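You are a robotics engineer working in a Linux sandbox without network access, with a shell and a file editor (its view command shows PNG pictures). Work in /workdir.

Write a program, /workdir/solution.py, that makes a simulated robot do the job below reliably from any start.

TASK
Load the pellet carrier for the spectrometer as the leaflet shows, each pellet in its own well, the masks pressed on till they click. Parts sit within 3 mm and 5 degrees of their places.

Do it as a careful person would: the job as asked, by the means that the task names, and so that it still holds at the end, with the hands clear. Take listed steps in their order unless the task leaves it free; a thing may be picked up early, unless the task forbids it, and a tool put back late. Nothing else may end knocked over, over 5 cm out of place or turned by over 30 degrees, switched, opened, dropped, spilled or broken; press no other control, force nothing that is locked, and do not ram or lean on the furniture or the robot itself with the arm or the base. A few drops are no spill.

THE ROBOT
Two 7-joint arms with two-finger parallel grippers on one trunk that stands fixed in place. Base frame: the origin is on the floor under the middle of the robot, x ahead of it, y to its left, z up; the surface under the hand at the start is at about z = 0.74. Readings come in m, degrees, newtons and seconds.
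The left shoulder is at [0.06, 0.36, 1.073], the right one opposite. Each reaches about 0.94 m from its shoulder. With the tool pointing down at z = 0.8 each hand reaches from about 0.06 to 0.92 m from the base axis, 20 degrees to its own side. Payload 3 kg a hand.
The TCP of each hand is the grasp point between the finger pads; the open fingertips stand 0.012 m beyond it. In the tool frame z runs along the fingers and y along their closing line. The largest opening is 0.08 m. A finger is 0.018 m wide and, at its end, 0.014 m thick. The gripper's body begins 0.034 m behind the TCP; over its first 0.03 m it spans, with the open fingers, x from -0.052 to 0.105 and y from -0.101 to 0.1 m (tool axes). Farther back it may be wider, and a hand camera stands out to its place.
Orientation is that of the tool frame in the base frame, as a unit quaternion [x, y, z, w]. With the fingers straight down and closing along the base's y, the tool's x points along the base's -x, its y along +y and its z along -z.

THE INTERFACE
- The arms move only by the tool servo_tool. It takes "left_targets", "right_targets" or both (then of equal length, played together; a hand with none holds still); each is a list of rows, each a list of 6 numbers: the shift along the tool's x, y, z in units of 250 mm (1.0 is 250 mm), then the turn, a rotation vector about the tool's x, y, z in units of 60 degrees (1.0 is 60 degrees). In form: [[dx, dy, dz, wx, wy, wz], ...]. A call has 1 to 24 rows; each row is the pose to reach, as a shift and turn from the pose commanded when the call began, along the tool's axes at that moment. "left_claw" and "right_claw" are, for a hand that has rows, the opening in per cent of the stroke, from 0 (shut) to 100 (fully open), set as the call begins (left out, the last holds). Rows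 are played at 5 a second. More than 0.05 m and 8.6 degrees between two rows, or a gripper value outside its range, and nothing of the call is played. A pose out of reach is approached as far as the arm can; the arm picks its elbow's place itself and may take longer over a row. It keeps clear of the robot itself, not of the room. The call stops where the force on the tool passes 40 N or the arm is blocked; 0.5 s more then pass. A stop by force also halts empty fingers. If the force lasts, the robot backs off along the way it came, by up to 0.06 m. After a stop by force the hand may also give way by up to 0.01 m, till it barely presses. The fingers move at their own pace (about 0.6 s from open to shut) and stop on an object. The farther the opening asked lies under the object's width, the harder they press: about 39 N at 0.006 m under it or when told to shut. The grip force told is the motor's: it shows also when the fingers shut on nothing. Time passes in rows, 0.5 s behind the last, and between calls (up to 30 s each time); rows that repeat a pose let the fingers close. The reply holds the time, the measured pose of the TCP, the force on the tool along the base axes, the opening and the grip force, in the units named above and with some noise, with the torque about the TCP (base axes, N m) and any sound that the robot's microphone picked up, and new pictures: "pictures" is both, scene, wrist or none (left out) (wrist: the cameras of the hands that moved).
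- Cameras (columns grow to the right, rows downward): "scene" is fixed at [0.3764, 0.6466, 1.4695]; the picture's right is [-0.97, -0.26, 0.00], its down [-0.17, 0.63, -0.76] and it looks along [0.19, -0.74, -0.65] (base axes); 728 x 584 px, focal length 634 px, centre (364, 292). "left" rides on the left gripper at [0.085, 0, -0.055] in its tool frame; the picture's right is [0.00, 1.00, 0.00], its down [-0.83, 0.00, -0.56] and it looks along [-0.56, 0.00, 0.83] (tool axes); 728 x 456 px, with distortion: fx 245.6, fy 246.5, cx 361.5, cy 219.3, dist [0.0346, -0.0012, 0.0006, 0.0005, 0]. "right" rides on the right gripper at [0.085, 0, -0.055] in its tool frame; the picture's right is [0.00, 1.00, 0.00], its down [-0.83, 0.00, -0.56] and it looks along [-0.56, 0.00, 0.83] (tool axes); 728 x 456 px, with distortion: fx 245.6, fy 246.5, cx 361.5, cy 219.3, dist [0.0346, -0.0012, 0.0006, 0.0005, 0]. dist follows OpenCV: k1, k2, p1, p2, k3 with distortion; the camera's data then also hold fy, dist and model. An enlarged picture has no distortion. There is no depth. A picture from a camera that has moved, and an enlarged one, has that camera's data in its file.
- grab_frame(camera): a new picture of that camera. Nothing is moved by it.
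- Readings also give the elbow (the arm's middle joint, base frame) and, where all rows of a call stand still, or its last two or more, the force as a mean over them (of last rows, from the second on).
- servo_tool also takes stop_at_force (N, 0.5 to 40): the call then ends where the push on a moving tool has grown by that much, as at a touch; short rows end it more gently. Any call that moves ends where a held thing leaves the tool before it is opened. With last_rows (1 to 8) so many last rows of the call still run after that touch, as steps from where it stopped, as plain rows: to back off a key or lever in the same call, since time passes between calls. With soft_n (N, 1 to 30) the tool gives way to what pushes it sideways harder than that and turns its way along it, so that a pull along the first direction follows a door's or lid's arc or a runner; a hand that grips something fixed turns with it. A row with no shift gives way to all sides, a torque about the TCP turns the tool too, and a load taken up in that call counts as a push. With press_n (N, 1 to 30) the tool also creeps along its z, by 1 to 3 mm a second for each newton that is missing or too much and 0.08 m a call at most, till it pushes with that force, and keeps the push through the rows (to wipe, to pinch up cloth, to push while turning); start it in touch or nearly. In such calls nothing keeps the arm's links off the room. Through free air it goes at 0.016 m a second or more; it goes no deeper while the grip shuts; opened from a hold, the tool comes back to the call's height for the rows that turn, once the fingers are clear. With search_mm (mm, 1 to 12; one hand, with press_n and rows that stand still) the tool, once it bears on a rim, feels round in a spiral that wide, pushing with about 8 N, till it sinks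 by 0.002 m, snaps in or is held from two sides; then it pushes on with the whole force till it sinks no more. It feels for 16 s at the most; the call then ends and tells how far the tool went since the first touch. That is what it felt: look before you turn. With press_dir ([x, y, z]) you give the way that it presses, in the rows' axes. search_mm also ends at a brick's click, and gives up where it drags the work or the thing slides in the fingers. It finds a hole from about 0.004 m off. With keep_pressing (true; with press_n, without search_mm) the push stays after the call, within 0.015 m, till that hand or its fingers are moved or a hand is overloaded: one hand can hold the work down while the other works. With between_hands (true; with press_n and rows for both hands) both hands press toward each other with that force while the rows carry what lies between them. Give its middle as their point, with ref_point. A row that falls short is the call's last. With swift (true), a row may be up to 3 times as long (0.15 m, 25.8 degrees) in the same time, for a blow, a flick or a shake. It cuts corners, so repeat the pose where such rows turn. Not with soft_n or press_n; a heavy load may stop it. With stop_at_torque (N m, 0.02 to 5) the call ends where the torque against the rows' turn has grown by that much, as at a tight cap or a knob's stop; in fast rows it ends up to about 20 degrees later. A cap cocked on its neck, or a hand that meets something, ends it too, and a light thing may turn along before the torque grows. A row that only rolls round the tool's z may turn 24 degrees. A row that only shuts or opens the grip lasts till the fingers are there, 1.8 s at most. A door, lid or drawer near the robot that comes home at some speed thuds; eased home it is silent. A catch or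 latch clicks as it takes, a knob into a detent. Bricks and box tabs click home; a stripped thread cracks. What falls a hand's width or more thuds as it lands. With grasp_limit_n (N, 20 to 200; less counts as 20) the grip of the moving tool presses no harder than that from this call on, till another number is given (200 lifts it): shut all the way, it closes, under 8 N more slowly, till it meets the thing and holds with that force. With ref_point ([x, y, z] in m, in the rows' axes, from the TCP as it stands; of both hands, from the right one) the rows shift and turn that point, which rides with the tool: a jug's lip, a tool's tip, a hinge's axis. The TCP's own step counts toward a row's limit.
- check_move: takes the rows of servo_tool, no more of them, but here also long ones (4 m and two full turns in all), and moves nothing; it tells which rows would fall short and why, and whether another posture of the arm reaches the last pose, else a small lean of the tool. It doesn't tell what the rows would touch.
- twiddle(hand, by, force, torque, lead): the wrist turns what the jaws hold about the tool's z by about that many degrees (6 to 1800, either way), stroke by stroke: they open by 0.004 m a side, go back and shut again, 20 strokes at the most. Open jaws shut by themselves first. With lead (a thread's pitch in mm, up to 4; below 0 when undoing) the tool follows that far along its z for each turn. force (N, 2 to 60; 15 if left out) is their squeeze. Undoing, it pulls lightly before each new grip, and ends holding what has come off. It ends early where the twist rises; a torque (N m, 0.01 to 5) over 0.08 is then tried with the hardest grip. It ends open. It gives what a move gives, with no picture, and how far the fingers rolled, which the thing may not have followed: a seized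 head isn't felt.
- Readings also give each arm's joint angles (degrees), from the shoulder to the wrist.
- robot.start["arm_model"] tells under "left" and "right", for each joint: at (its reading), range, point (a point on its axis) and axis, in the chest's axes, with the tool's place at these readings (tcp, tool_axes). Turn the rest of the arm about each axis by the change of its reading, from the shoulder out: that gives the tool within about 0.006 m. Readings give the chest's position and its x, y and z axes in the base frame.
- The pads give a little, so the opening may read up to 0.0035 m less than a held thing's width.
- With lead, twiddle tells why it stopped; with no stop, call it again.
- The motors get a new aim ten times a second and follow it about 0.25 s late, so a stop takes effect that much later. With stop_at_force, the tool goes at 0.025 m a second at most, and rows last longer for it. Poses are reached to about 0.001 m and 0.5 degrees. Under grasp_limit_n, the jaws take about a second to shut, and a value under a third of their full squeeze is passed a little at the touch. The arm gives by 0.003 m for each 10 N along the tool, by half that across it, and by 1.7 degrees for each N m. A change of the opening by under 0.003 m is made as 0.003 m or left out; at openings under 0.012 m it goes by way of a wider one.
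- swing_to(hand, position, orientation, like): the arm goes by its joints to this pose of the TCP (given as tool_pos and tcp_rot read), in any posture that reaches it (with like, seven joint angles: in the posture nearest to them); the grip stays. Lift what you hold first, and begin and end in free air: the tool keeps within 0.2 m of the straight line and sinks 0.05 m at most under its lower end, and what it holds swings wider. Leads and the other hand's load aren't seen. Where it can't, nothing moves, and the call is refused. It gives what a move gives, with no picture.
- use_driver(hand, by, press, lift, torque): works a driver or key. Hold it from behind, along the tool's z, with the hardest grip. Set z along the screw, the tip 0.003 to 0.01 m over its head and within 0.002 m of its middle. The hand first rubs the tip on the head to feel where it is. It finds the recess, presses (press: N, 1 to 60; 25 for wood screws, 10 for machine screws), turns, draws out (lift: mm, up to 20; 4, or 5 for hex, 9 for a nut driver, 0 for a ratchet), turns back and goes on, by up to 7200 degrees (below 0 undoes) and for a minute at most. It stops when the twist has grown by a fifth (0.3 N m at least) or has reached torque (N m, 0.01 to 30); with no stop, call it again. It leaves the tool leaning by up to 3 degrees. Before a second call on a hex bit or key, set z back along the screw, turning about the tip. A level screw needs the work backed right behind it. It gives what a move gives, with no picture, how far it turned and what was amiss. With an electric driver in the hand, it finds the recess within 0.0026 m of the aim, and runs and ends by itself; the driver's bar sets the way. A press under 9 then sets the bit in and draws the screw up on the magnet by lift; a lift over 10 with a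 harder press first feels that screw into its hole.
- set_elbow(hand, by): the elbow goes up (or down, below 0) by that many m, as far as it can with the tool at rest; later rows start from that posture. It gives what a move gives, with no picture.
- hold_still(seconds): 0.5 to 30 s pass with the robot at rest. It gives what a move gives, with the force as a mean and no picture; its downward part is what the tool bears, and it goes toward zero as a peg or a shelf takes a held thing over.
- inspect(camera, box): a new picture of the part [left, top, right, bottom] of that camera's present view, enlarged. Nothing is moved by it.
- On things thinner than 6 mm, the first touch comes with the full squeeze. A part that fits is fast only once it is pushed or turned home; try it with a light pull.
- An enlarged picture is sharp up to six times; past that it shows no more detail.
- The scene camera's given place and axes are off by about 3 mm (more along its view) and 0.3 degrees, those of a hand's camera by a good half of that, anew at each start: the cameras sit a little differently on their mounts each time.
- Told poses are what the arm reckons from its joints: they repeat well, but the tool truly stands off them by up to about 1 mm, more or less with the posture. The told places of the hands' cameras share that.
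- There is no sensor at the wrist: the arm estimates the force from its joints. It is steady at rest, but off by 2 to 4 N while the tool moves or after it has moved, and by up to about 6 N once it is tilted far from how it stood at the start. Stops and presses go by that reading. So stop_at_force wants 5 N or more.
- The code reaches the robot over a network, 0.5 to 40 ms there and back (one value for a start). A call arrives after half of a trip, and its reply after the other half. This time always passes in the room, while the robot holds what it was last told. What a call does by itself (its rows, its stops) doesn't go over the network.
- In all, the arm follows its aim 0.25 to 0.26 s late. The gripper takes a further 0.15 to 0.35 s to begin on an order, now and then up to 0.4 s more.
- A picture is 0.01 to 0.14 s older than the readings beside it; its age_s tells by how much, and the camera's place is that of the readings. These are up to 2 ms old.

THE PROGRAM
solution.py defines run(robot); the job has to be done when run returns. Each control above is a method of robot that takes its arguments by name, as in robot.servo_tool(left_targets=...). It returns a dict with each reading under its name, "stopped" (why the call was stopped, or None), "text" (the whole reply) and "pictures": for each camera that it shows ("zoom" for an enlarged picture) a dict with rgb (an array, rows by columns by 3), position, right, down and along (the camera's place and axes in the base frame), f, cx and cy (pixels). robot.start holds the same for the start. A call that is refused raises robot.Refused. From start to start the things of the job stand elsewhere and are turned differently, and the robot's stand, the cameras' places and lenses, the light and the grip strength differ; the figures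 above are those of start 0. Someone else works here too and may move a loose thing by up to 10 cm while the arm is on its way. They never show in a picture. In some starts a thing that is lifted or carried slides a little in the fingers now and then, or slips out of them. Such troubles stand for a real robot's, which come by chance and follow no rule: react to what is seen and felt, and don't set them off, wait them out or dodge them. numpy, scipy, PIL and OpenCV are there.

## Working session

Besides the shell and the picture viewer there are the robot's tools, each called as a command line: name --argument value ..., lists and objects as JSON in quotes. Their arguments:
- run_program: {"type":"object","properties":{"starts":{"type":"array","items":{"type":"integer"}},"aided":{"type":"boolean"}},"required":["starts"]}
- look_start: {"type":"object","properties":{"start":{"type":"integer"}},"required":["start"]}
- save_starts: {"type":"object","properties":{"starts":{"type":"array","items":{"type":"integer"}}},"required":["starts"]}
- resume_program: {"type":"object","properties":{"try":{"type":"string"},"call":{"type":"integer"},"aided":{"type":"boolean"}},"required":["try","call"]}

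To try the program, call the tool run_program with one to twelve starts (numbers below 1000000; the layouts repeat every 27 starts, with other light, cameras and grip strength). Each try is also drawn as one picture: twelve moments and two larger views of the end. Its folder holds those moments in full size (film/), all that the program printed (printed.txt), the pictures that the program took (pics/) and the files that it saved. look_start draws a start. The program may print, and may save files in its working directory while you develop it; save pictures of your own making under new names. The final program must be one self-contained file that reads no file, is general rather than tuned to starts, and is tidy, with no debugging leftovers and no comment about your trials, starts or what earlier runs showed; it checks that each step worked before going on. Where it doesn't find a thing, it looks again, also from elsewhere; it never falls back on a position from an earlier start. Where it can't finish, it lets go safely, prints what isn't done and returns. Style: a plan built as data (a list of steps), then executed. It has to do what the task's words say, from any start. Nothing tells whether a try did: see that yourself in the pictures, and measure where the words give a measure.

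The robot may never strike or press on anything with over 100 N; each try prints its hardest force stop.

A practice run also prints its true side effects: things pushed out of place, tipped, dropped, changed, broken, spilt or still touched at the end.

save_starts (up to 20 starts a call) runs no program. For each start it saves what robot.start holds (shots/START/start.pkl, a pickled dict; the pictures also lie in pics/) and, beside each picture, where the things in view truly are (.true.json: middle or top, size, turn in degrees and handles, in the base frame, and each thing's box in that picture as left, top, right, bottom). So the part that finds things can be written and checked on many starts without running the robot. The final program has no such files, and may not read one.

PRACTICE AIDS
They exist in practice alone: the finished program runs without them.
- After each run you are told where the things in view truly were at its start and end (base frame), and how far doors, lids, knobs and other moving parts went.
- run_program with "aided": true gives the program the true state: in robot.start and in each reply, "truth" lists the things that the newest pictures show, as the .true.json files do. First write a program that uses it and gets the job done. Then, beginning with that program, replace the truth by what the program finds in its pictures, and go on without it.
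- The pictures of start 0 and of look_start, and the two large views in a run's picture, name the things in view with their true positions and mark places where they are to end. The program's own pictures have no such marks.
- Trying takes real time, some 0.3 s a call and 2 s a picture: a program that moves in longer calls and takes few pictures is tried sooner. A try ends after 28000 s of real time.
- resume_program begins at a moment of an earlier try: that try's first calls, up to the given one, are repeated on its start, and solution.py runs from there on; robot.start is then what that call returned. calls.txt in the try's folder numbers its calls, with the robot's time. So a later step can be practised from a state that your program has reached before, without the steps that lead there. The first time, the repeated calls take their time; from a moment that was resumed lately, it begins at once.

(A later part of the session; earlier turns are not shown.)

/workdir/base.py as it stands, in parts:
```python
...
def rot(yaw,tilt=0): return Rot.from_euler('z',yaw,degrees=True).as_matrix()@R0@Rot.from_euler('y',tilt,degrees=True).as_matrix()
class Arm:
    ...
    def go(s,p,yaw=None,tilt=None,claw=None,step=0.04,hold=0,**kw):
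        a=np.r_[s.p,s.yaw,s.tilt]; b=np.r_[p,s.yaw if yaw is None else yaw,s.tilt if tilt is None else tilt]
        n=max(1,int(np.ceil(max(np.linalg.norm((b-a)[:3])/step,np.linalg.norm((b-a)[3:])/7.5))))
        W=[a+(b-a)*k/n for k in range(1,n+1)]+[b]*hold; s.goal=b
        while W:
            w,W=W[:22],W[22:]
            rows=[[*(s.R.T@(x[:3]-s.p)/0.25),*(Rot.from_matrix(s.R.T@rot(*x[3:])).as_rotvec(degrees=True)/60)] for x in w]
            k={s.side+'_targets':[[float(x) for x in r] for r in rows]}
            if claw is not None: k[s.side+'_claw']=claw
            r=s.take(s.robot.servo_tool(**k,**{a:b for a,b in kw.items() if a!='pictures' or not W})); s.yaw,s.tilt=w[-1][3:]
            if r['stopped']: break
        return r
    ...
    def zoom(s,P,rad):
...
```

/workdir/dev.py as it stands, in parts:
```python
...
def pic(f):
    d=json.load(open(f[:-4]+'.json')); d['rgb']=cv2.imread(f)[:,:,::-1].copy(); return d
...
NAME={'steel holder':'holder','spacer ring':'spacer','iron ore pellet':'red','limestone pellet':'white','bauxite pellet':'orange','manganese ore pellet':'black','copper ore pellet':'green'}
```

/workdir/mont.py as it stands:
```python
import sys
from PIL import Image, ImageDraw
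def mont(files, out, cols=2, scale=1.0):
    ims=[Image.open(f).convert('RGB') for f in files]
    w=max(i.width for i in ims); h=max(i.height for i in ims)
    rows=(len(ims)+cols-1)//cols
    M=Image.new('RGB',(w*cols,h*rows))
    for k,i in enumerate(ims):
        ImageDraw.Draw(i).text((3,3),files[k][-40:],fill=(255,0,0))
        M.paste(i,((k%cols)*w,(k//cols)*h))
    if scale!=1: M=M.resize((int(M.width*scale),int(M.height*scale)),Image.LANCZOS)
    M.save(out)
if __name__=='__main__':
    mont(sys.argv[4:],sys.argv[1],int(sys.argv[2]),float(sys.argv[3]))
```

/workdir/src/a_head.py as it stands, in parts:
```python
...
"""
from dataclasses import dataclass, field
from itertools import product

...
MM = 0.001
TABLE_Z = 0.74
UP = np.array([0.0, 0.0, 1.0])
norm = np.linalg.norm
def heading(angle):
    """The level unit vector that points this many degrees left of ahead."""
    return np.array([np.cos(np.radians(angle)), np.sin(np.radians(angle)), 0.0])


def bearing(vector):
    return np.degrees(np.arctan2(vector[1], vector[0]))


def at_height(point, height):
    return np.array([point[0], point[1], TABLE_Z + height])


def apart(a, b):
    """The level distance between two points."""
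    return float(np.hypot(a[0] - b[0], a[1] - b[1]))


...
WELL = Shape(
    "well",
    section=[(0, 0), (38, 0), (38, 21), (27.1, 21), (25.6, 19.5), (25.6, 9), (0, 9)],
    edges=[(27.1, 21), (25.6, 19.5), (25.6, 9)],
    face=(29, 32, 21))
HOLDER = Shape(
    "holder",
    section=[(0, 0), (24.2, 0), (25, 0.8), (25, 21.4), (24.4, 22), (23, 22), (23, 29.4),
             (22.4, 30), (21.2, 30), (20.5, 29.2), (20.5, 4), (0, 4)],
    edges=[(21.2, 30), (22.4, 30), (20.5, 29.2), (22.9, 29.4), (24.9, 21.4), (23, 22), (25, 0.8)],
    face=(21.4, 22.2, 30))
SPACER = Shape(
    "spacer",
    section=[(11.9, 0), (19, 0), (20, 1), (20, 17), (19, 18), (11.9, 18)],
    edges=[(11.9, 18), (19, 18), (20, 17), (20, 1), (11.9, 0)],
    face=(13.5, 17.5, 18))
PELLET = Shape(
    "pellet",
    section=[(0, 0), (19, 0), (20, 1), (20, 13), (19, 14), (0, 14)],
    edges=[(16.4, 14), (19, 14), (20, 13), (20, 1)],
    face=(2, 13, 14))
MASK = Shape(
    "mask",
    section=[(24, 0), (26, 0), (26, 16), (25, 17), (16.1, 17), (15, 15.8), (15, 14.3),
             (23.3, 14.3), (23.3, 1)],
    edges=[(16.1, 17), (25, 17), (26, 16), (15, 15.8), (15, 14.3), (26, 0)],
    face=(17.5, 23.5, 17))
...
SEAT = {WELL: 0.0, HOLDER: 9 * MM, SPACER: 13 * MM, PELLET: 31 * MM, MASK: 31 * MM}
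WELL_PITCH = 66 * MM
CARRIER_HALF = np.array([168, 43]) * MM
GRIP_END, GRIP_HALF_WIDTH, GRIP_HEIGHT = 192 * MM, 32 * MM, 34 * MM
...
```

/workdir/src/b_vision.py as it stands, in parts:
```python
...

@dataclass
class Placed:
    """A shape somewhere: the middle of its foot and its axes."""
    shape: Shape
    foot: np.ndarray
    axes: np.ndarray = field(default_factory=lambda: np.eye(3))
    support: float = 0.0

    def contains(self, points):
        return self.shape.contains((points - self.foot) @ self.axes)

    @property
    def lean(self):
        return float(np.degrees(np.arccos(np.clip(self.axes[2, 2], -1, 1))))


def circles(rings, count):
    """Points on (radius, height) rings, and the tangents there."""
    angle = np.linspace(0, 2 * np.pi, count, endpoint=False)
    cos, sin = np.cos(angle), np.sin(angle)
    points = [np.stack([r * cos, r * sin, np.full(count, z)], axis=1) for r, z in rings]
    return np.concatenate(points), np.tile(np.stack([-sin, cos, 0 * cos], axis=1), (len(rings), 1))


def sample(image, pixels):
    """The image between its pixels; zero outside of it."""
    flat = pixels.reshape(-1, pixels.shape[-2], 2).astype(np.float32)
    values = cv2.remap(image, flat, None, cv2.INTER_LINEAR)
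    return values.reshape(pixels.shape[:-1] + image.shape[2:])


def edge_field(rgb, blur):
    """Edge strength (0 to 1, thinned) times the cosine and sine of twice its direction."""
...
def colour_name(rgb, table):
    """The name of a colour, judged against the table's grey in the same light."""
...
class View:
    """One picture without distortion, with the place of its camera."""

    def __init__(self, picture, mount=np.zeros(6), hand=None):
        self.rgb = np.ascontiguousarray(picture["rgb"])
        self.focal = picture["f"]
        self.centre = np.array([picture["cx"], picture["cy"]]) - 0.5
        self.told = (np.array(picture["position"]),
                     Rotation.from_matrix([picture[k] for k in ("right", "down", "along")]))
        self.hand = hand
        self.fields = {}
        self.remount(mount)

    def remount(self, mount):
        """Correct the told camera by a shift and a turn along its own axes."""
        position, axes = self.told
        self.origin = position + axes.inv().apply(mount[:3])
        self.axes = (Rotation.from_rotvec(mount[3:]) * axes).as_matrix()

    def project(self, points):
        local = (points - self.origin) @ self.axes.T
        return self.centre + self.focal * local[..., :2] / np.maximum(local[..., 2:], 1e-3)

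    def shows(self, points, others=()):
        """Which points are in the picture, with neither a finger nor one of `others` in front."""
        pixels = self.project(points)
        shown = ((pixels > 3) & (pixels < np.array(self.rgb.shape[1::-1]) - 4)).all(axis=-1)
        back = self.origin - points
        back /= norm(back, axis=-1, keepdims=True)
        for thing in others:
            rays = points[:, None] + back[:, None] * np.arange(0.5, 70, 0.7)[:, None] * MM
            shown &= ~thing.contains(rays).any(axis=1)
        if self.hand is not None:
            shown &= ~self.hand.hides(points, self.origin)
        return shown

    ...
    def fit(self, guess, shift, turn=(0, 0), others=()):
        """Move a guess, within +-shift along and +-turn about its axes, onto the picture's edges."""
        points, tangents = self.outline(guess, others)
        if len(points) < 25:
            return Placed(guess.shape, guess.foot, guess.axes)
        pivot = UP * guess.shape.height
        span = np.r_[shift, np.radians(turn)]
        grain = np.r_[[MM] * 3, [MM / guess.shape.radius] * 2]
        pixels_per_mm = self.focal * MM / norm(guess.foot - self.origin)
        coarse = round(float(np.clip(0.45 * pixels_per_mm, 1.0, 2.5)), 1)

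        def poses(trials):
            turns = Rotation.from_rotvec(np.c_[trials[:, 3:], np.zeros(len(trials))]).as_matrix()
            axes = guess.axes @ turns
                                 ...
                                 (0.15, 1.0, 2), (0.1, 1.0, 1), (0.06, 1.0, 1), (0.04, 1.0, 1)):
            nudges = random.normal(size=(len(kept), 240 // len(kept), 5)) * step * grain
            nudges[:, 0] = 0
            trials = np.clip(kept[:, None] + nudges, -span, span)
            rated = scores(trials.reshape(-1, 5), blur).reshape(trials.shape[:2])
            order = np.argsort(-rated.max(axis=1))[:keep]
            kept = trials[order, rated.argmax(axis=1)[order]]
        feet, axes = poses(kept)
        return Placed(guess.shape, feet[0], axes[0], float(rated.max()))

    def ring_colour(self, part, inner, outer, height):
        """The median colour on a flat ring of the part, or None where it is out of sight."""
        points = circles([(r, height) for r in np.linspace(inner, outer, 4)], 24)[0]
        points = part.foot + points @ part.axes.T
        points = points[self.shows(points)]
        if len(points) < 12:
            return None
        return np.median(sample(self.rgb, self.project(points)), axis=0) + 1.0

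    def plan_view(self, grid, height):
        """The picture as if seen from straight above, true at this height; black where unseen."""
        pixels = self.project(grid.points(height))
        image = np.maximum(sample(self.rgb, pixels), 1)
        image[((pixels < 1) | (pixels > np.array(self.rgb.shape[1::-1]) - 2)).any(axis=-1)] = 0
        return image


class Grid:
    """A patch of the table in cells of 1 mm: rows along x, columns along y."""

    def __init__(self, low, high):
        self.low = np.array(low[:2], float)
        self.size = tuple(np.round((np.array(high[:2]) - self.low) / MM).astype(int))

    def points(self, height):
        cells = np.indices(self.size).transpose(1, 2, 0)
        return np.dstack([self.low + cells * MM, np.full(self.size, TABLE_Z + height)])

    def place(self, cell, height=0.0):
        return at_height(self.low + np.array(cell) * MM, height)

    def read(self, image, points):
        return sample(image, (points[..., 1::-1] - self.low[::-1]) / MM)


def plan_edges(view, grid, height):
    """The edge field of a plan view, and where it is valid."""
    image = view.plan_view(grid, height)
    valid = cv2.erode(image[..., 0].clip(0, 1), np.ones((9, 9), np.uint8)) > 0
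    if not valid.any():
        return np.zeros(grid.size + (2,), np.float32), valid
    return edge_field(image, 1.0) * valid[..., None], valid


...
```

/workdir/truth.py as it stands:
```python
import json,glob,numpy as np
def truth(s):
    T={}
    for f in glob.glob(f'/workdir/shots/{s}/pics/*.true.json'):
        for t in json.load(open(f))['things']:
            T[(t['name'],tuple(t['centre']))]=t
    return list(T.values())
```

```bash
cd /workdir && python - <<'E'
s=open('src/b_vision.py').read()
s=s.replace('''    support: float = 0.0

    def contains''','''    support: float = 0.0
    kind: str = ""

    def contains''').replace("@dataclass\nclass Placed","@dataclass(eq=False)\nclass Placed")
s=s.replace('''    def __init__(self, picture, mount=np.zeros(6), hand=None):''','''    def __init__(self, picture, mount=np.zeros(6), hides=None):''').replace("self.hand = hand","self.hides = hides").replace('''        if self.hand is not None:
            shown &= ~self.hand.hides(points, self.origin)''','''        if self.hides is not None:
            shown &= ~self.hides(points, self.origin)''')
s=s.replace('''            return Placed(guess.shape, guess.foot, guess.axes)
''','''            return replace(guess, support=0.0)
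''').replace("return Placed(guess.shape, feet[0], axes[0], float(rated.max()))","return replace(guess, foot=feet[0], axes=axes[0], support=float(rated.max()))")
old=s[s.index('    def ring_colour'):s.index('    def plan_view')]
new='''    def colours(self, part, inner, outer, height, others=()):
        """The colours on a flat ring round the part's axis, as far as it is in sight."""
        points = circles([(r, height) for r in np.linspace(inner, outer, 4)], 24)[0]
        points = part.foot + points @ part.axes.T
        points = points[self.shows(points, others)]
        return sample(self.rgb, self.project(points)) + 1.0 if len(points) else np.zeros((0, 3))

'''
s=s.replace(old,new)
s=s[:s.index('def plan_edges')]+'''def sightings(view, grid, shape, least, seat=0.0):
    """The places in the grid where the view has rings like the shape's top edges."""
    image = view.plan_view(grid, seat + shape.height)
    seen = cv2.erode(image[..., 0].clip(0, 1), np.ones((9, 9), np.uint8))
    if not seen.any():
        return []
    edges = edge_field(image, 1.0) * seen[..., None]
    radii = shape.edges[shape.edges[:, 1] > shape.height - 2 * MM, 0] / MM
    row, column = np.mgrid[-32:33, -32:33]
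    weight = sum(np.exp(-(np.hypot(row, column) - r) ** 2) for r in radii)
    kernel = weight / weight.sum() * np.exp(2j * np.arctan2(row, column))
    score = cv2.filter2D(edges[..., 0], -1, kernel.real) + cv2.filter2D(edges[..., 1], -1, kernel.imag)
    cells = np.argwhere((score == maximum_filter(score, 25)) & (score > least))
    return [Placed(shape, grid.place(cell, seat), support=float(score[tuple(cell)])) for cell in cells]
'''
old=s[s.index('    def __init__(self, low, high):'):s.index('    def points(self, height)')]
s=s.replace(old,'''    def __init__(self, middle, half_size):
        self.low = np.array(middle[:2]) - half_size
        self.size = tuple(np.round(2 * np.ones(2) * half_size / MM).astype(int))

''')
s=s.replace('''
    def read(self, image, points):
        return sample(image, (points[..., 1::-1] - self.low[::-1]) / MM)
''','')
open('src/b_vision.py','w').write(s)
s=open('src/a_head.py').read()
s=s.replace("import dataclass, field","import dataclass, field, replace").replace("from itertools import product","from itertools import combinations, product")
open('src/a_head.py','w').write(s)
E
cat > src/c_find.py <<'E'
# ------------------------------------------------------------------- finding

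@dataclass
class Carrier:
    """The middle of its third well, and the level direction from well 1 to well 5."""
    middle: np.ndarray
    along: np.ndarray

    def well(self, number):
        return self.middle + (number - 3) * WELL_PITCH * self.along

    def distance(self, points):
        """How far these points are from its body and grip."""
        axes = np.array([self.along, np.cross(UP, self.along), UP])
        local = (points - self.middle) @ axes.T
        return np.minimum(*(box_distance(local, low, high) for low, high in CARRIER_BOXES))


@dataclass
class Leaflet:
    """A sheet that leans back from its foot line; its prop stands behind it."""
    middle: np.ndarray
    back: np.ndarray
    half_width: float

    def distance(self, points):
        lean = np.radians(LEAFLET_LEAN)
        offset = points - self.middle
        behind, beside = offset @ self.back, np.abs(offset @ np.cross(UP, self.back))
        outside = np.stack([offset[..., 2] * np.sin(lean) - behind * np.cos(lean),
                            offset[..., 2] - LEAFLET_SLANT * np.cos(lean),
                            beside - self.half_width], axis=-1)
        return norm(outside.clip(0), axis=-1) + outside.max(axis=-1).clip(None, 0)

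    def hides(self, point, eye):
        return bool((self.distance(np.linspace(point, eye, 60)) < 0).any())


def box_distance(points, low, high):
    """The distance of points from a box; below zero inside of it."""
    outside = np.maximum(np.array(low) - points, points - np.array(high))
    return norm(outside.clip(0), axis=-1) + outside.max(axis=-1).clip(None, 0)


def table_grey(views):
    return np.median(np.concatenate([view.rgb[::4, ::4].reshape(-1, 3) for view in views]), axis=0)


def footprint(view):
    """The patch of the table that a wide view shows well enough."""
    ahead = view.axes[2] / -view.axes[2, 2] * (view.origin[2] - TABLE_Z)
    return Grid(view.origin + ahead * 0.8, 0.36)


def gathered(found, within):
    """Sightings of one thing merged into one that has all their support; the best first."""
    groups = []
    for part in sorted(found, key=lambda part: -part.support):
        group = next((g for g in groups if apart(g[0].foot, part.foot) < within), None)
        if group is None:
            groups.append([part])
        else:
            group.append(part)
    merged = [replace(group[0], foot=np.median([part.foot for part in group], axis=0),
                      support=sum(part.support for part in group)) for group in groups]
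    return sorted(merged, key=lambda part: -part.support)


def find_carrier(views):
    """Five rings in a row on black, with the blue grip at one end; or None."""
    found = []
    for view, (shape, least) in product(views, ((WELL, 0.42), (HOLDER, 0.33), (MASK, 0.5))):
        for ring in sightings(view, footprint(view), shape, least, SEAT[shape]):
            top = view.colours(Placed(WELL, at_height(ring.foot, 0)), *WELL.face)
            if len(top) > 48 and np.percentile(top.max(axis=1) / view.grey.max(), 25) < 0.7:
                found.append(ring)
    rings = gathered(found, 6 * MM)
    feet = np.array([at_height(ring.foot, 0) for ring in rings])
    best, carrier = 0.0, None
    for first, last in combinations(feet, 2):
        if abs(apart(first, last) - 4 * WELL_PITCH) > 7 * MM:
            continue
        misses = norm(np.linspace(first, last, 5)[:, None] - feet, axis=2)
        row = misses.argmin(axis=1)
        support = sum(rings[index].support for index in row)
        if misses.min(axis=1).max() < 6 * MM and support > best:
            along = np.arange(-2, 3) @ feet[row]
            best, carrier = support, Carrier(feet[row].mean(axis=0), along / norm(along))
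    if carrier is None:
        return None
    blue = []
    for way in (1, -1):
        grip = Placed(WELL, carrier.middle - way * GRIP_MIDDLE * carrier.along)
        patches = [(view.colours(grip, 0, 4 * MM, GRIP_HEIGHT), view.grey) for view in views]
        blue.append(sum(colour_name(np.median(patch, axis=0), grey) == "blue"
                        for patch, grey in patches if len(patch)))
    if blue[0] == blue[1]:
        return None
    return carrier if blue[0] > blue[1] else Carrier(carrier.middle, -carrier.along)


def find_leaflets(views, carrier):
    """The leaflets behind the carrier, by the long lines where table turns to paper."""
    grid = Grid(carrier.middle + [0.25, 0, 0], np.array([0.17, 0.75]))
    votes, looks = np.zeros(grid.size), np.zeros(grid.size)
    for view in views:
        image = cv2.blur(view.plan_view(grid, 0.0), (3, 3)) / view.grey
        before, after = np.roll(image, 5, axis=0), np.roll(image, -5, axis=0)
        seen = (np.roll(image, 9, axis=0).min(axis=2) > 0) & (np.roll(image, -9, axis=0).min(axis=2) > 0)
        paper = (after[..., 0] > 1.25 * before[..., 0]) & (before.min(axis=2) > 0.5)
        votes += cv2.dilate(np.uint8(seen & paper), np.ones((3, 1), np.uint8)) * seen
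        looks += seen
    line = np.uint8(votes > 0.6 * np.maximum(looks, 1))
    line = cv2.morphologyEx(line, cv2.MORPH_CLOSE, np.ones((1, 15), np.uint8))
    line = cv2.morphologyEx(line, cv2.MORPH_OPEN, np.ones((1, 45), np.uint8))
    count, labels = cv2.connectedComponents(line)
    leaflets = []
    for label in range(1, count):
        x, y = (grid.low + np.argwhere(labels == label) * MM).T
        if np.ptp(y) > 0.12:
            slope, offset = np.polyfit(y, x, 1)
            middle = (y.min() + y.max()) / 2
            leaflets.append(Leaflet(np.array([slope * middle + offset, middle, TABLE_Z]),
                                    heading(-np.degrees(np.arctan(slope))), np.ptp(y) / 2))
    return leaflets


def recognise(view, part):
    """The kind of part that the colours of a sighting on the table speak for, or None."""
    shape = part.shape
    face = view.colours(part, *shape.face)
    around = view.colours(part, shape.radius + 5 * MM, shape.radius + 14 * MM, 0.0, [part])
    if len(face) < 90 or len(around) < 30:
        return None
    table = np.median(around, axis=0)
    if not 0.55 < table.mean() / view.grey.mean() < 1.3:
        return None
    colour = colour_name(np.median(face, axis=0), table)
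    middle = np.median(view.colours(part, MM, 8 * MM, shape.height)) / np.median(face)
    if shape is MASK:
        return "mask" if colour in ("brass", "orange") and part.support > 0.48 else None
    if shape is SPACER:
        return "spacer" if colour == "white" and middle < 0.7 and part.support > 0.5 else None
    if shape is HOLDER:
        return "holder" if colour in ("white", "grey") else None
    low, high = np.percentile(face.sum(axis=1), [5, 95])
    dark, bright = np.percentile(around.sum(axis=1) / table.sum(), [5, 95])
    plain = high - low < 0.06 * high + 12 and bright < 1.3
    return colour if plain and colour in PELLET_ORDER and part.support > 0.37 else None


def find_parts(views, carrier, leaflets, grid=None):
    """The parts that stand upright on the table; the plainest shapes claim their places first."""
    parts = []
    for shape in (MASK, SPACER, PELLET, HOLDER):
        found = []
        for view in views:
            for part in sightings(view, grid or footprint(view), shape, 0.33):
                if (carrier.distance(part.foot) > 12 * MM
                        and not any(leaflet.hides(part.foot, view.origin) for leaflet in leaflets)):
                    part.kind = recognise(view, part)
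                    found += [part] if part.kind else []
        for part in gathered(found, 10 * MM):
            if all(apart(part.foot, other.foot) > 37 * MM for other in parts):
                parts.append(part)
    return parts


E
python - <<'E'
s=open('/workdir/src/a_head.py').read()
old=s[s.index('CARRIER_HALF'):]
new='''GRIP_MIDDLE, GRIP_HEIGHT = 177 * MM, 34 * MM
# The carrier's body and its grip, in mm from the third well: along, across and up.
CARRIER_BOXES = np.array([[(-168, -43, -50), (168, 43, 21)], [(-192, -33, -50), (-164, 33, 34)]]) * MM
LEAFLET_SLANT, LEAFLET_LEAN = 0.30, 30.0

# From well 1, at the blue grip: iron ore, limestone, bauxite, manganese ore, copper ore.
PELLET_ORDER = ("red", "white", "orange", "black", "green")


'''
open('/workdir/src/a_head.py','w').write(s.replace(old,new))
E
cat > t6.py <<'E'
from dev import *
import pickle,collections
out={}
for s in range(12):
    TT=truth(s); T=[t for t in TT if t['name'] in NAME]; t0=time.time()
    tc=[t for t in TT if t['name']=='pellet carrier'][0]
    V=[View(pic(f)) for f in sorted(glob.glob(f'runs/007_start{s}/pics/*zoom.png'))]
    for i,v in enumerate(V): v.grey=table_grey(V[i//4*4:i//4*4+4])
    C=find_carrier(V); t1=time.time()
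    L=find_leaflets(V,C); P=find_parts(V,C,L); out[s]=([vars(p)|{'shape':p.shape.name} for p in P],vars(C),[vars(l) for l in L])
    print(s,'car',np.round((C.middle-tc['centre'])[:2]*1e3,1),round(bearing(C.along),1),'leaf',[(np.round((l.middle-C.middle)[:2],3).tolist(),round(float(bearing(l.back)),1),round(float(l.half_width),3)) for l in L],round(t1-t0,1),round(time.time()-t1,1))
    cnt=collections.Counter(p.kind for p in P)
    miss=[(NAME[t['name']],t['centre'][:2]) for t in T if not any(p.kind==NAME[t['name']] and apart(p.foot,t['centre'])<0.005 for p in P)]
    extra=[(p.kind,np.round(p.foot[:2],3).tolist(),round(p.support,2)) for p in P if p.kind!='mask' and not any(p.kind==NAME[t['name']] and apart(p.foot,t['centre'])<0.005 for t in T)]
    print('   ',len(P),{k:v for k,v in cnt.items() if v!=(1 if k in PELLET_ORDER else 5)},'miss',miss,'extra',extra,'minsup',round(min(p.support for p in P),2))
pickle.dump(out,open('worlds.pkl','wb'))
E
python t6.py
```

```text
0 car [ 3.5 -8. ] -89.9 leaf [([0.209, 0.013], -3.4, 0.208), ([0.226, -0.603], -0.0, 0.065)] 3.3 5.4
    21 {'holder': 6} miss [] extra [('holder', [0.762, -0.716], 0.47)] minsup 0.47
1 car [ 2.3 -6.9] -88.9 leaf [([0.243, -0.628], -0.2, 0.09), ([0.244, 0.004], 0.0, 0.213), ([0.257, 0.124], 0.0, 0.094), ([0.363, -0.118], -0.0, 0.098)] 3.4 5.5
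    21 {'holder': 6} miss [] extra [('holder', [0.759, -0.667], 0.47)] minsup 0.43
2 car [ 2.5 -5.7] -92.8 leaf [([0.23, 0.009], 0.8, 0.215), ([0.234, -0.621], 0.1, 0.088), ([0.348, -0.112], 0.0, 0.101)] 3.3 5.6
    20 {} miss [('holder', [0.344, 0.004])] extra [('holder', [0.759, -0.668], 0.46)] minsup 0.46
3 car [ 1.1 -5.3] -90.6 leaf [([0.238, 0.029], 2.8, 0.21), ([0.245, -0.636], -0.1, 0.114)] 3.5 5.8
    22 {'holder': 7} miss [] extra [('holder', [0.586, -0.45], 0.52), ('holder', [0.761, -0.569], 0.45)] minsup 0.45
4 car [-2.5 -2.2] -93.3 leaf [([0.116, 0.542], -1.6, 0.123), ([0.249, 0.001], -0.4, 0.211), ([0.25, -0.651], 0.2, 0.099)] 3.5 5.7
    21 {'holder': 6} miss [] extra [('holder', [0.809, -0.57], 0.45)] minsup 0.45
5 car [ -1.3 -12.3] -89.3 leaf [([0.254, -0.017], 1.3, 0.21), ([0.257, -0.642], 0.2, 0.108)] 3.5 5.7
    22 {'holder': 7} miss [('black', [0.785, -0.2])] extra [('black', [0.78, -0.203], 0.95), ('holder', [0.584, -0.452], 0.46), ('holder', [0.758, -0.57], 0.44)] minsup 0.44
6 car [-11.  -27.8] -90.9 leaf [([0.124, 0.596], -1.4, 0.153), ([0.258, 0.019], 0.4, 0.214), ([0.259, -0.639], 0.0, 0.111)] 3.5 5.6
    21 {'holder': 6} miss [] extra [('holder', [0.809, -0.621], 0.45)] minsup 0.45
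7 car [ 0.9 -7.2] -90.1 leaf [([0.111, 0.571], -1.5, 0.147), ([0.226, -0.034], -0.8, 0.214), ([0.244, -0.648], 0.1, 0.102)] 3.3 5.4
    21 {'holder': 6} miss [] extra [('holder', [0.807, -0.618], 0.45)] minsup 0.45
8 car [  2.4 -10.4] -89.3 leaf [([0.241, -0.646], 0.1, 0.104), ([0.242, 0.002], 0.2, 0.208)] 3.6 5.5
    22 {'holder': 7} miss [('spacer', [0.842, 0.398])] extra [('spacer', [0.838, 0.393], 1.32), ('holder', [0.566, -0.357], 0.5), ('holder', [0.759, -0.461], 0.46)] minsup 0.46
9 car [ 4.8 -7.6] -90.0 leaf [([0.242, -0.636], -0.0, 0.094), ([0.243, -0.001], -0.3, 0.212), ([0.361, -0.125], 0.3, 0.095)] 3.4 5.5
    22 {'holder': 7} miss [] extra [('holder', [0.569, -0.54], 0.51), ('holder', [0.762, -0.663], 0.47)] minsup 0.47
10 car [ 1.2 -6.5] -91.0 leaf [([0.236, 0.011], -1.0, 0.209), ([0.248, -0.649], 0.3, 0.102)] 3.4 5.5
    21 {'holder': 6} miss [] extra [('holder', [0.587, -0.45], 0.47)] minsup 0.41
11 car [ 3.4 -8.2] -89.4 leaf [([0.11, 0.524], -1.6, 0.101), ([0.245, -0.022], 0.4, 0.209), ([0.248, -0.649], 0.0, 0.102)] 3.1 5.5
    21 {'holder': 6} miss [] extra [('holder', [0.813, -0.514], 0.45)] minsup 0.45
```

```bash
cd /workdir && cat runs/007_start6/printed.txt | cut -c1-300 | head -20; python - <<'E'
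from dev import *
for s in (0,5,6): print([t for t in truth(s) if t['name']=='pellet carrier'])
s=6
V=[View(pic(f)) for f in sorted(glob.glob(f'runs/007_start{s}/pics/*zoom.png'))]
for v in V:
    print([np.round(r.foot[:2],3).tolist() for r in sightings(v,Grid((0.6,0),np.array([0.06,0.25])),WELL,0.5)])
E
```

```text
[{'name': 'pellet carrier', 'centre': [0.611, -0.157, 0.757], 'size': [0.358, 0.084, 0.034], 'yaw': -91.0, 'tilt': 0, 'foot_top_z': [0.74, 0.774], 'box': [91, 196, 370, 256]}]
[{'name': 'pellet carrier', 'centre': [0.58, -0.002, 0.757], 'size': [0.358, 0.084, 0.034], 'yaw': -91.0, 'tilt': 0, 'foot_top_z': [0.74, 0.774], 'box': [91, 85, 365, 158]}]
[{'name': 'pellet carrier', 'centre': [0.643, -0.046, 0.757], 'size': [0.358, 0.084, 0.034], 'yaw': -90.0, 'tilt': 0, 'foot_top_z': [0.74, 0.774], 'box': [-10, 76, 315, 154]}]
[]
[]
[]
[]
[]
[]
[]
[]
```

```bash
cd /workdir && python - <<'E'
from dev import *
for s in (6,5):
  V=[View(pic(f)) for f in sorted(glob.glob(f'runs/007_start{s}/pics/*zoom.png'))]
  for v in V:
    print([np.round([*r.foot[:2],r.support],3).tolist() for r in sightings(v,Grid((0.62,0),np.array([0.1,0.35])),WELL,0.5)])
E
python mont.py pics/m1.png 2 1 shots/6/pics/000_scene.png runs/007_start6/pics/000_scene.png
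```

```text
[[0.644, -0.19, 0.546], [0.644, -0.122, 0.548], [0.644, -0.055, 0.555], [0.644, 0.013, 0.562], [0.644, 0.08, 0.532]]
[[0.646, -0.122, 0.598], [0.646, -0.054, 0.609], [0.646, 0.013, 0.627], [0.646, 0.08, 0.602]]
[]
[[0.644, 0.082, 0.536], [0.645, 0.014, 0.549]]
[]
[]
[[0.649, -0.193, 0.612], [0.649, -0.126, 0.626], [0.649, -0.059, 0.605], [0.65, 0.009, 0.582]]
[[0.551, -0.265, 0.506], [0.646, -0.194, 0.544], [0.647, -0.126, 0.526], [0.647, -0.059, 0.516], [0.647, 0.008, 0.506]]
[[0.58, -0.144, 0.526], [0.581, -0.077, 0.562], [0.582, -0.009, 0.546], [0.584, 0.058, 0.574], [0.585, 0.125, 0.527]]
[[0.586, 0.058, 0.524], [0.587, 0.125, 0.562]]
[[0.588, 0.129, 0.545]]
[[0.584, 0.061, 0.522], [0.585, 0.129, 0.52]]
[]
[]
[[0.633, -0.298, 0.503]]
[[0.574, -0.148, 0.511], [0.575, -0.082, 0.508]]
```

```bash
cd /workdir && python - <<'E'
from dev import *
for s in range(12):
  V=[View(pic(f)) for f in sorted(glob.glob(f'runs/007_start{s}/pics/*zoom.png'))]
  c=[t for t in truth(s) if t['name']=='pellet carrier'][0]['centre']
  o=[]
  for v in V:
    R=[v.fit(r,(2*MM,2*MM,0)) for r in sightings(v,Grid(c,np.array([0.04,0.2])),WELL,0.48)]
    if len(R)>=4:
        y=np.sort([r.foot[1] for r in R]); o.append(round(float(np.median(np.diff(y)))*1e3,2))
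        if len(R)==5: o.append(np.round((np.mean([r.foot for r in R],0)-c)[:2]*1e3,1).tolist())
  print(s,o)
E
```

```text
0 [67.93, [4.8, -11.1], 67.93]
1 [68.08, [3.2, -9.5], 68.41, 67.99]
2 [68.04, [2.1, -9.8]]
3 [67.57, 67.63]
4 [68.39, 68.28, [3.8, -8.8], 68.05]
5 [67.7, [3.6, -7.7]]
6 [68.03, [2.7, -9.2], 68.07, 67.58]
7 [68.03, 68.37, 68.48]
8 [66.85, [5.3, -10.7]]
9 [67.84, 67.7]
10 [67.59, [3.7, -7.4], 68.39]
11 [67.55, [3.8, -9.6], 68.32]
```

```bash
cd /workdir && python - <<'E'
s=open('/workdir/src/a_head.py').read()
s=s.replace("WELL_PITCH = 66","WELL_PITCH = 68").replace("177 * MM","179 * MM").replace("[(-168, -43, -50), (168, 43, 21)], [(-192, -33, -50), (-164, 33, 34)]","[(-171, -46, -50), (171, 40, 21)], [(-190, -36, -50), (-168, 32, 34)]")
open('/workdir/src/a_head.py','w').write(s)
s=open('/workdir/src/c_find.py').read()
s=s.replace('''np.ptp(y) / 2))
    return leaflets
''','''np.ptp(y) / 2))
    leaflets.sort(key=lambda leaflet: -leaflet.half_width)
    return [leaflet for leaflet in leaflets if abs(leaflet.middle[0] - leaflets[0].middle[0]) < 0.06]
''')
open('/workdir/src/c_find.py','w').write(s)
E
cat > t7.py <<'E'
from dev import *
import collections
g=collections.defaultdict(list)
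for s in range(12):
    T=[t for t in truth(s) if t['name']=='steel holder']
    c=[t for t in truth(s) if t['name']=='pellet carrier'][0]['centre']
    V=[View(pic(f)) for f in sorted(glob.glob(f'runs/007_start{s}/pics/*zoom.png'))]
    for i,v in enumerate(V):
        v.grey=table_grey(V[i//4*4:i//4*4+4])
        for p in sightings(v,footprint(v),HOLDER,0.33):
            true=any(apart(t['centre'],p.foot)<0.008 for t in T)
            if not true and p.foot[1]>c[1]-0.44: continue
            if not recognise(v,p): continue
            f=v.fit(p,(2*MM,2*MM,0)); a=v.colours(p,0.03,0.039,0,[p]); t=np.median(a,0)
            rim=v.colours(f,*HOLDER.face).sum(1)/t.sum()
            g[true].append([p.support,f.support,*np.percentile(a.sum(1)/t.sum(),[5,95]),*np.percentile(rim,[10,50]),np.median(rim)*t.sum()/v.grey.sum()])
for k in g: print(k,len(g[k]));print(np.round(np.percentile(g[k],[0,5,50,95,100],axis=0),2))
print(np.round(g[False],2))
E
python t7.py
```

```text
True 142
[[0.36 0.36 0.66 1.06 0.74 1.11 0.87]
 [0.4  0.4  0.72 1.07 0.94 1.21 1.01]
 [0.45 0.45 0.81 1.12 1.39 1.57 1.29]
 [0.51 0.5  0.87 1.21 1.63 1.88 1.7 ]
 [0.53 0.53 0.89 1.6  1.84 2.08 1.83]]
False 18
[[0.4  0.38 0.61 1.03 0.42 0.78 0.76]
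 [0.43 0.39 0.61 1.04 0.44 0.78 0.8 ]
 [0.46 0.41 0.78 1.64 0.84 1.21 1.29]
 [0.51 0.45 0.95 1.95 1.22 1.56 1.45]
 [0.51 0.45 0.95 1.98 1.24 1.62 1.45]]
[[0.47 0.39 0.73 1.84 0.97 1.33 1.26]
 [0.47 0.41 0.78 1.94 0.9  1.28 1.2 ]
 [0.46 0.4  0.64 1.53 0.76 1.08 1.29]
 [0.45 0.41 0.61 1.46 0.79 1.14 1.45]
 [0.45 0.41 0.77 1.91 1.02 1.51 1.41]
 [0.46 0.4  0.93 1.04 0.74 0.8  0.83]
 [0.44 0.39 0.61 1.33 0.74 1.08 1.4 ]
 [0.45 0.41 0.75 1.91 1.06 1.45 1.37]
 [0.45 0.41 0.78 1.98 1.21 1.55 1.41]
 [0.5  0.45 0.95 1.06 0.51 0.82 0.76]
 [0.45 0.39 0.92 1.04 0.53 0.83 0.93]
 [0.46 0.39 0.81 1.86 0.94 1.31 1.28]
 [0.5  0.43 0.89 1.04 0.42 0.78 0.81]
 [0.51 0.45 0.91 1.08 0.45 0.78 0.82]
 [0.47 0.41 0.75 1.88 1.02 1.36 1.45]
 [0.47 0.42 0.95 1.03 0.73 0.81 0.86]
 [0.4  0.38 0.75 1.75 1.1  1.54 1.44]
 [0.45 0.42 0.82 1.83 1.24 1.62 1.45]]
```

```bash
cd /workdir && python - <<'E'
s=open('/workdir/src/c_find.py').read()
old=s[s.index('    if shape is HOLDER:\n        return "holder"'):s.index('def find_parts')]
new='''    if np.percentile(around.sum(axis=1), 92) > 1.3 * table.sum():
        return None
    if shape is HOLDER:
        return "holder" if colour == "white" else None
    low, high = np.percentile(face.sum(axis=1), [5, 95])
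    plain = high - low < 0.06 * high + 12
    return colour if plain and colour in PELLET_ORDER and part.support > 0.37 else None


'''
open('/workdir/src/c_find.py','w').write(s.replace(old,new))
s=open('/workdir/src/b_vision.py').read()
s=s.replace('''    @property
    def lean''','''    def distance(self, points):
        """How far these points are from the cylinder that encloses it."""
        local = (points - self.foot) @ self.axes
        beside = np.hypot(local[..., 0], local[..., 1]) - self.shape.radius
        over = np.abs(local[..., 2] - self.shape.height / 2) - self.shape.height / 2
        return np.hypot(beside.clip(0), over.clip(0)) + np.maximum(beside, over).clip(None, 0)

    @property
    def top(self):
        return self.foot + self.shape.height * self.axes[:, 2]

    @property
    def lean''')
s=s.replace('''        self.hides = hides
''','''        self.hides = hides
        self.grey = None
''')
open('/workdir/src/b_vision.py','w').write(s)
E
python t6.py | grep -v car; python - <<'E'
import pickle,numpy as np
for s in (0,3,6,11):
    d=pickle.load(open(f'/workdir/shots/{s}/start.pkl','rb')); print(d['chest position'],d['left_tool_pos'],d['left_tcp_rot'],d['right_tool_pos'])
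print(d.keys()); print({k:v for k,v in d['pictures']['left'].items() if k!='rgb'}); print(d['arm_model']['left'])
E
```

```text
    20 {} miss [] extra [] minsup 0.51
    20 {} miss [] extra [] minsup 0.43
    19 {'holder': 4} miss [('holder', [0.344, 0.004])] extra [] minsup 0.88
    20 {} miss [] extra [] minsup 0.89
    20 {} miss [] extra [] minsup 0.87
    20 {} miss [('black', [0.785, -0.2])] extra [('black', [0.78, -0.203], 0.95)] minsup 0.45
    20 {} miss [] extra [] minsup 0.89
    20 {} miss [] extra [] minsup 0.88
    20 {} miss [('spacer', [0.842, 0.398])] extra [('spacer', [0.838, 0.393], 1.32)] minsup 0.46
    20 {} miss [] extra [] minsup 0.48
    20 {} miss [] extra [] minsup 0.41
    20 {} miss [] extra [] minsup 0.52
[0.0, 0.0002, 1.0733] [0.4852, 0.0079, 0.9855] [0.0, 1.0, 0.0, 0.0] [0.4454, -0.3939, 1.0502]
[0.0, 0.0001, 1.073] [0.5591, 0.2349, 1.0602] [-0.001, 1.0, 0.0, 0.0] [0.5378, -0.2105, 0.9838]
[-0.0002, -0.0, 1.0731] [0.6498, 0.2001, 1.0464] [0.0, 1.0, 0.0, 0.0] [0.4748, -0.1993, 1.0167]
[0.0, -0.0001, 1.0731] [0.6068, 0.2879, 1.0122] [-0.001, 1.0, 0.0, -0.001] [0.5508, -0.188, 1.0804]
dict_keys(['stopped', 'text', 'time_s', 'left_tool_pos', 'left_tcp_rot', 'left_ft_force', 'left_wrist_torque', 'left_finger_gap', 'left_grasp_force', 'left_joint angles', 'left_elbow', 'right_tool_pos', 'right_tcp_rot', 'right_ft_force', 'right_wrist_torque', 'right_finger_gap', 'right_grasp_force', 'right_joint angles', 'right_elbow', 'chest position', 'chest axes', 'pictures', 'arm_model'])
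{'position': array([0.5226, 0.2877, 1.066 ]), 'right': array([-3.e-03,  1.e+00,  1.e-04]), 'down': array([0.8272, 0.0024, 0.5619]), 'along': array([ 0.5619,  0.0017, -0.8272]), 'f': 245.6, 'cx': 361.5, 'cy': 219.3, 'fy': 246.5, 'dist': array([ 0.0346, -0.0012,  0.0006,  0.0005,  0.    ]), 'model': 'radial', 'age_s': 0.025}
{'at': [5.19, 4.37, 2.36, 122.22, -0.21, 53.46, 7.78], 'range': [[-164.0, 164.0], [-99.0, 99.0], [-164.0, 164.0], [6.0, 174.0], [-164.0, 164.0], [-33.0, 179.0], [-209.0, 119.0]], 'point': [[0.06, 0.36, 0.0], [0.06, 0.36, 0.0], [0.084, 0.3578, 0.3151], [0.1655, 0.347, 0.3088], [0.5199, 0.2996, 0.1461], [0.5199, 0.2996, 0.1461], [0.607, 0.2878, 0.0391]], 'axis': [[0.0, 0.0, -1.0], [0.0905, 0.9959, 0.0], [-0.076, 0.0069, -0.9971], [0.1313, 0.9913, -0.0031], [-0.7957, 0.1073, 0.5961], [0.1335, 0.9911, -0.0002], [0.0009, 0.0, 1.0]], 'slides': [False, False, False, False, False, False, False], 'tcp': [0.6069, 0.2878, -0.0609], 'tool_axes': [[-1.0, -0.0019, 0.0009], [-0.0019, 1.0, 0.0], [-0.0009, 0.0, -1.0]]}
```

```bash
cd /workdir && cat > src/d_hand.py <<'E'
# ----------------------------------------------------------------- the hands

STROKE = 80 * MM
FINGERTIP, FINGER_HALF_WIDTH = 12 * MM, 9 * MM
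ARM_SPAN, WRIST_OFFSET, TOOL_LENGTH = 0.719, 0.088, 0.207
TRAVEL, SURVEY_HEIGHT = 0.09, 0.29
GUARD_N = 8


def lattice(xs, ys, zs):
    return np.array(list(product(xs, ys, zs)), float) * MM


# Points on the gripper's body, its camera and the wrist, in the tool frame.
HAND_BODY = np.concatenate([
    lattice(np.linspace(-40, 34, 6), np.linspace(-102, 102, 15), (-34, -64, -95)),
    lattice((52, 70, 88, 105), (-30, 0, 30), (-34, -62, -90)),
    circles([(0.065, z) for z in (-0.12, -0.17, -0.22, -0.27)], 12)[0]])


def finger_points(opening):
    """Points on both fingers, which thicken towards the body, in the tool frame."""
    return np.concatenate([
        lattice((-9.5, 0, 9.5), side * (opening / MM / 2 + np.array([0, 0.5, 1]) * (17 - z / 4)), [z])
        for side, z in product((1, -1), (12, 4, -4, -12, -20, -28))])


@dataclass
class Pose:
    """The TCP's place. At yaw 0 the camera is on the robot's side; a tilt raises the camera."""
    position: np.ndarray
    yaw: float
    tilt: float = 0.0

    @property
    def axes(self):
        return Rotation.from_euler("yz", [180 + self.tilt, self.yaw], degrees=True).as_matrix()

    @property
    def camera_side(self):
        return -heading(self.yaw)

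    @property
    def tip_drop(self):
        """How far the fingertips' lowest corner lies under the TCP."""
        tilt = np.radians(self.tilt)
        return FINGERTIP * np.cos(tilt) + FINGER_HALF_WIDTH * abs(np.sin(tilt))

    def at(self, height):
        return replace(self, position=at_height(self.position, height))

    def moved(self, shift):
        return replace(self, position=self.position + shift)

    def steps_to(self, other, stride):
        """The poses on the straight way to another pose, which is the last of them."""
        shift, yaw, tilt = other.position - self.position, other.yaw - self.yaw, other.tilt - self.tilt
        count = int(max(norm(shift) / stride, np.hypot(yaw, tilt) / 7.5)) + 1
        return [Pose(self.position + k * shift, self.yaw + k * yaw, self.tilt + k * tilt)
                for k in np.arange(1, count + 1) / count]


class Hand:
    """One arm with its gripper and camera."""

    def __init__(self, robot, side):
        start = robot.start
        self.robot, self.side = robot, side
        self.sign = 1 if side == "left" else -1
        self.shoulder = (np.array(start["chest position"])
                         + np.array(start["arm_model"][side]["point"][1]) @ np.array(start["chest axes"]))
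        self.pose = Pose(np.zeros(3), 0.0)
        self.note(start)
        self.lens = start["pictures"][side]
        self.eye = (self.lens["position"] - self.pose.position) @ self.axes
        self.eye_axes = np.array([self.lens[k] for k in ("right", "down", "along")]) @ self.axes
        self.mount = np.zeros(6)
        self.held = None

    def note(self, reply):
        """Take in the readings of a reply."""
        self.axes = Rotation.from_quat(reply[self.side + "_tcp_rot"]).as_matrix()
        turn = (bearing(self.axes[:, 1]) - 90 - self.pose.yaw + 180) % 360 - 180
        self.pose = Pose(np.array(reply[self.side + "_tool_pos"]), self.pose.yaw + turn,
                         np.degrees(np.arctan2(self.axes[2, 0], -self.axes[2, 2])))
        self.gap = reply[self.side + "_finger_gap"]
        self.reply = reply

    def outward(self, point):
        return bearing(point - self.shoulder)

    def spare_reach(self, pose):
        """How much farther the arm could stretch; below zero where the pose is out of its range."""
        if not -192 < self.sign * (pose.yaw - self.outward(pose.position)) < 102:
            return -1.0
        along = pose.axes[:, 2]
        flange = pose.position - TOOL_LENGTH * along - self.shoulder
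        stretch = np.hypot(flange @ along, norm(np.cross(flange, along)) - WRIST_OFFSET)
        return min(ARM_SPAN - stretch, stretch - 0.22)

    def play(self, poses, opening=None, **options):
        """Play poses as the rows of one call; True unless it was stopped."""
        rows = [np.r_[(pose.position - self.pose.position) @ self.axes / 0.25,
                      Rotation.from_matrix(self.axes.T @ pose.axes).as_rotvec(degrees=True) / 60].tolist()
                for pose in poses]
        if opening is not None:
            options[self.side + "_claw"] = float(np.clip(100 * opening / STROKE, 0, 100))
        reply = self.robot.servo_tool(**{self.side + "_targets": rows}, **options)
        self.note(reply)
        return not reply["stopped"]

    def follow(self, *waypoints, stride=0.04, opening=None, **options):
        """Go straight from one waypoint to the next and settle; True unless it was stopped."""
        poses = [pose for start, end in zip((self.pose, *waypoints), waypoints)
                 for pose in start.steps_to(end, stride)] + [waypoints[-1]]
        return all(self.play(poses[k:k + 20], opening, **options) for k in range(0, len(poses), 20))

    def feel(self, *waypoints, stride=5 * MM):
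        """Like follow, but slowly, and stopping at a touch."""
        return self.follow(*waypoints, stride=stride, stop_at_force=GUARD_N)

    def set_fingers(self, opening):
        """Open or shut the fingers where the hand is, and wait till they stand."""
        self.play([self.pose] * 2, opening)
        for _ in range(4):
            before = self.gap
            self.play([self.pose])
            if abs(self.gap - before) < 0.7 * MM:
                break

    def grips(self, shape):
        return abs(self.gap - 2 * shape.radius + MM) < 2.5 * MM

    def to_tool(self, part):
        return replace(part, foot=(part.foot - self.pose.position) @ self.axes, axes=self.axes.T @ part.axes)

    def to_base(self, part):
        return replace(part, foot=self.pose.position + self.axes @ part.foot, axes=self.axes @ part.axes)

    def view(self, box):
        """An enlarged picture of this part of the camera's view."""
        picture = self.robot.inspect(camera=self.side, box=[int(round(edge)) for edge in box])
        position, axes, gap = self.pose.position, self.axes, self.gap

        def hides(points, eye):
            rays = (np.linspace(points, eye, 60) - position) @ axes
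            rays[..., 1] = np.abs(rays[..., 1]) - gap / 2
            return (box_distance(rays, *FINGER_BOX) < 0).any(axis=0)

        return View(picture["pictures"]["zoom"], self.mount, hides)

    def look_around(self):
        """The middle of the camera's view, clear of the fingers."""
        rows, columns = self.lens["rgb"].shape[:2]
        return self.view([0.187 * columns, 0, 0.813 * columns, 0.625 * rows])

    def look_at(self, point, radius):
        x, y, depth = self.eye_axes @ ((point - self.pose.position) @ self.axes - self.eye)
        ray = np.array([x, y]) / depth
        middle = [self.lens["cx"], self.lens["cy"]] + self.lens["f"] * ray * (1 + self.lens["dist"][0] * ray @ ray)
        half = self.lens["f"] * radius / depth * np.sqrt(1 + ray @ ray) * np.array([1.6, 1.0])
        size = self.lens["rgb"].shape[1::-1]
        return self.view([*np.clip(middle - half, 0, size), *np.clip(middle + half, 0, size)])

    def calibrate(self, views, sighted):
        """Set the camera's mount so that all views put the sighted thing in one place; the misfit."""
        seen = [view.axes @ (part.top - view.origin) for view, part in zip(views, sighted)]
        top = at_height(np.mean([part.top for part in sighted], axis=0), sighted[0].shape.height)

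        def misfits(trial):
            errors = [trial[:3] / (2 * MM), trial[3:6] / np.radians(0.2), trial[8:] / MM]
            for view, point in zip(views, seen):
                view.remount(trial[:6])
                told = view.axes @ (top + trial[6:] - view.origin)
                errors += [(told[:2] / told[2] * point[2] - point[:2]) / (0.2 * MM),
                           [(norm(told) - norm(point)) / (0.4 * MM)]]
            return np.concatenate(errors)

        result = least_squares(misfits, np.zeros(9), x_scale=MM)
        self.mount = result.x[:6]
        return float(np.abs(result.fun).max())


E
python - <<'E'
s=open('/workdir/src/d_hand.py').read()
s=s.replace("ARM_SPAN, WRIST","FINGER_BOX = np.array([(-10, 0.5, -40), (10, 24, 12)]) * MM\nARM_SPAN, WRIST")
open('/workdir/src/d_hand.py','w').write(s)
E
python - <<'E'
import sys; sys.path.insert(0,'/workdir')
from dev import *
from base import rot
print(np.abs(Pose(np.zeros(3),37,20).axes-rot(37,20)).max(), np.degrees(np.arctan2(rot(37,20)[2,0],-rot(37,20)[2,2])), bearing(rot(37,20)[:,1])-90)
E
grep -n "text" -m3 runs/006_start0/printed.txt | cut -c1-200; sed -n 1,14p runs/006_start0/printed.txt | cut -c1-330
```

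```text
1.1102230246251565e-16 19.999999999999996 36.999999999999986
shut t 7.7 err [-0.1 -0.2  0.1] [ 0.11  0.2  -0.  ] z 25.1 F [-1.4 -0.2  0.8] gap 0.0497 38.9 []
in t 15.4 err [ 0.1 -0.2  3.1] [-0.08  0.08 -0.16] z 34.1 F [-1.5  0.4  3.8] gap 0.0497 38.7 []
[('steel holder', [0.616, -0.031, 0.764], 0)]
shut t 24.2 err [0.1 0.3 0.4] [ 0.08 -0.14 -0.02] z 22.4 F [ 0.4 -1.8 -1.3] gap 0.039 39.0 []
in t 32.4 err [ 0.6 -0.7  2.6] [-0.08 -0.08 -0.32] z 51.6 F [-1.8 -0.1  5.6] gap 0.039 38.8 []
[('steel holder', [0.616, -0.031, 0.764], 0), ('spacer ring', [0.616, -0.031, 0.762], 0)]
probe t 38.7 err [ 0.7 -0.1  5.3] [0.16 0.   0.16] z 43.3 F [-1.4 -0.1  0.4] gap 0.0 30.3 ["stopped in row 5 (left hand): the force on the tool changed by as much as was asked; the commanded pose now lies on the row's line, as far along as the tool got"]
shut t 46.2 err [0.4 0.5 0.3] [0.03 0.11 0.09] z 19.3 F [ 0.2 -1.1  0. ] gap 0.0387 38.7 []
in t 54.2 err [ 1.2 -0.5  3.6] [-0.24 -0.08  0.16] z 51.6 F [-2.6  0.3  6.7] gap 0.0387 39.1 []
[('steel holder', [0.616, -0.031, 0.764], 0), ('spacer ring', [0.616, -0.031, 0.762], 0), ('copper ore pellet', [0.617, -0.031, 0.778], 0)]
shut t 66.7 err [0.4 0.2 0. ] [0.34 0.11 0.  ] z 16.0 F [ 1.4 -0.3  0.3] gap 0.0122 39.1 []
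in t 75.3 err [ 1.1  0.  19.1] [-0.24  0.08  0.  ] z 61.1 F [-0.5 -0.9 -0.5] gap 0.0122 39.3 ["stopped in row 4 (right hand): the force on the tool changed by as much as was asked; the commanded pose now lies on the row's line, as far along as the tool got"]
press6 t 76.7 err [-1.2  0.1  0.1] [-0.08 -0.24  0.  ] z 61.2 F [-1.3 -2.1  5.8] gap 0.0122 39.0 []
press10 t 78.0 err [ 0.4  0.3 -0.1] [0. 0. 0.] z 61.1 F [-2.2 -3.  10.2] gap 0.0122 38.5 []
```

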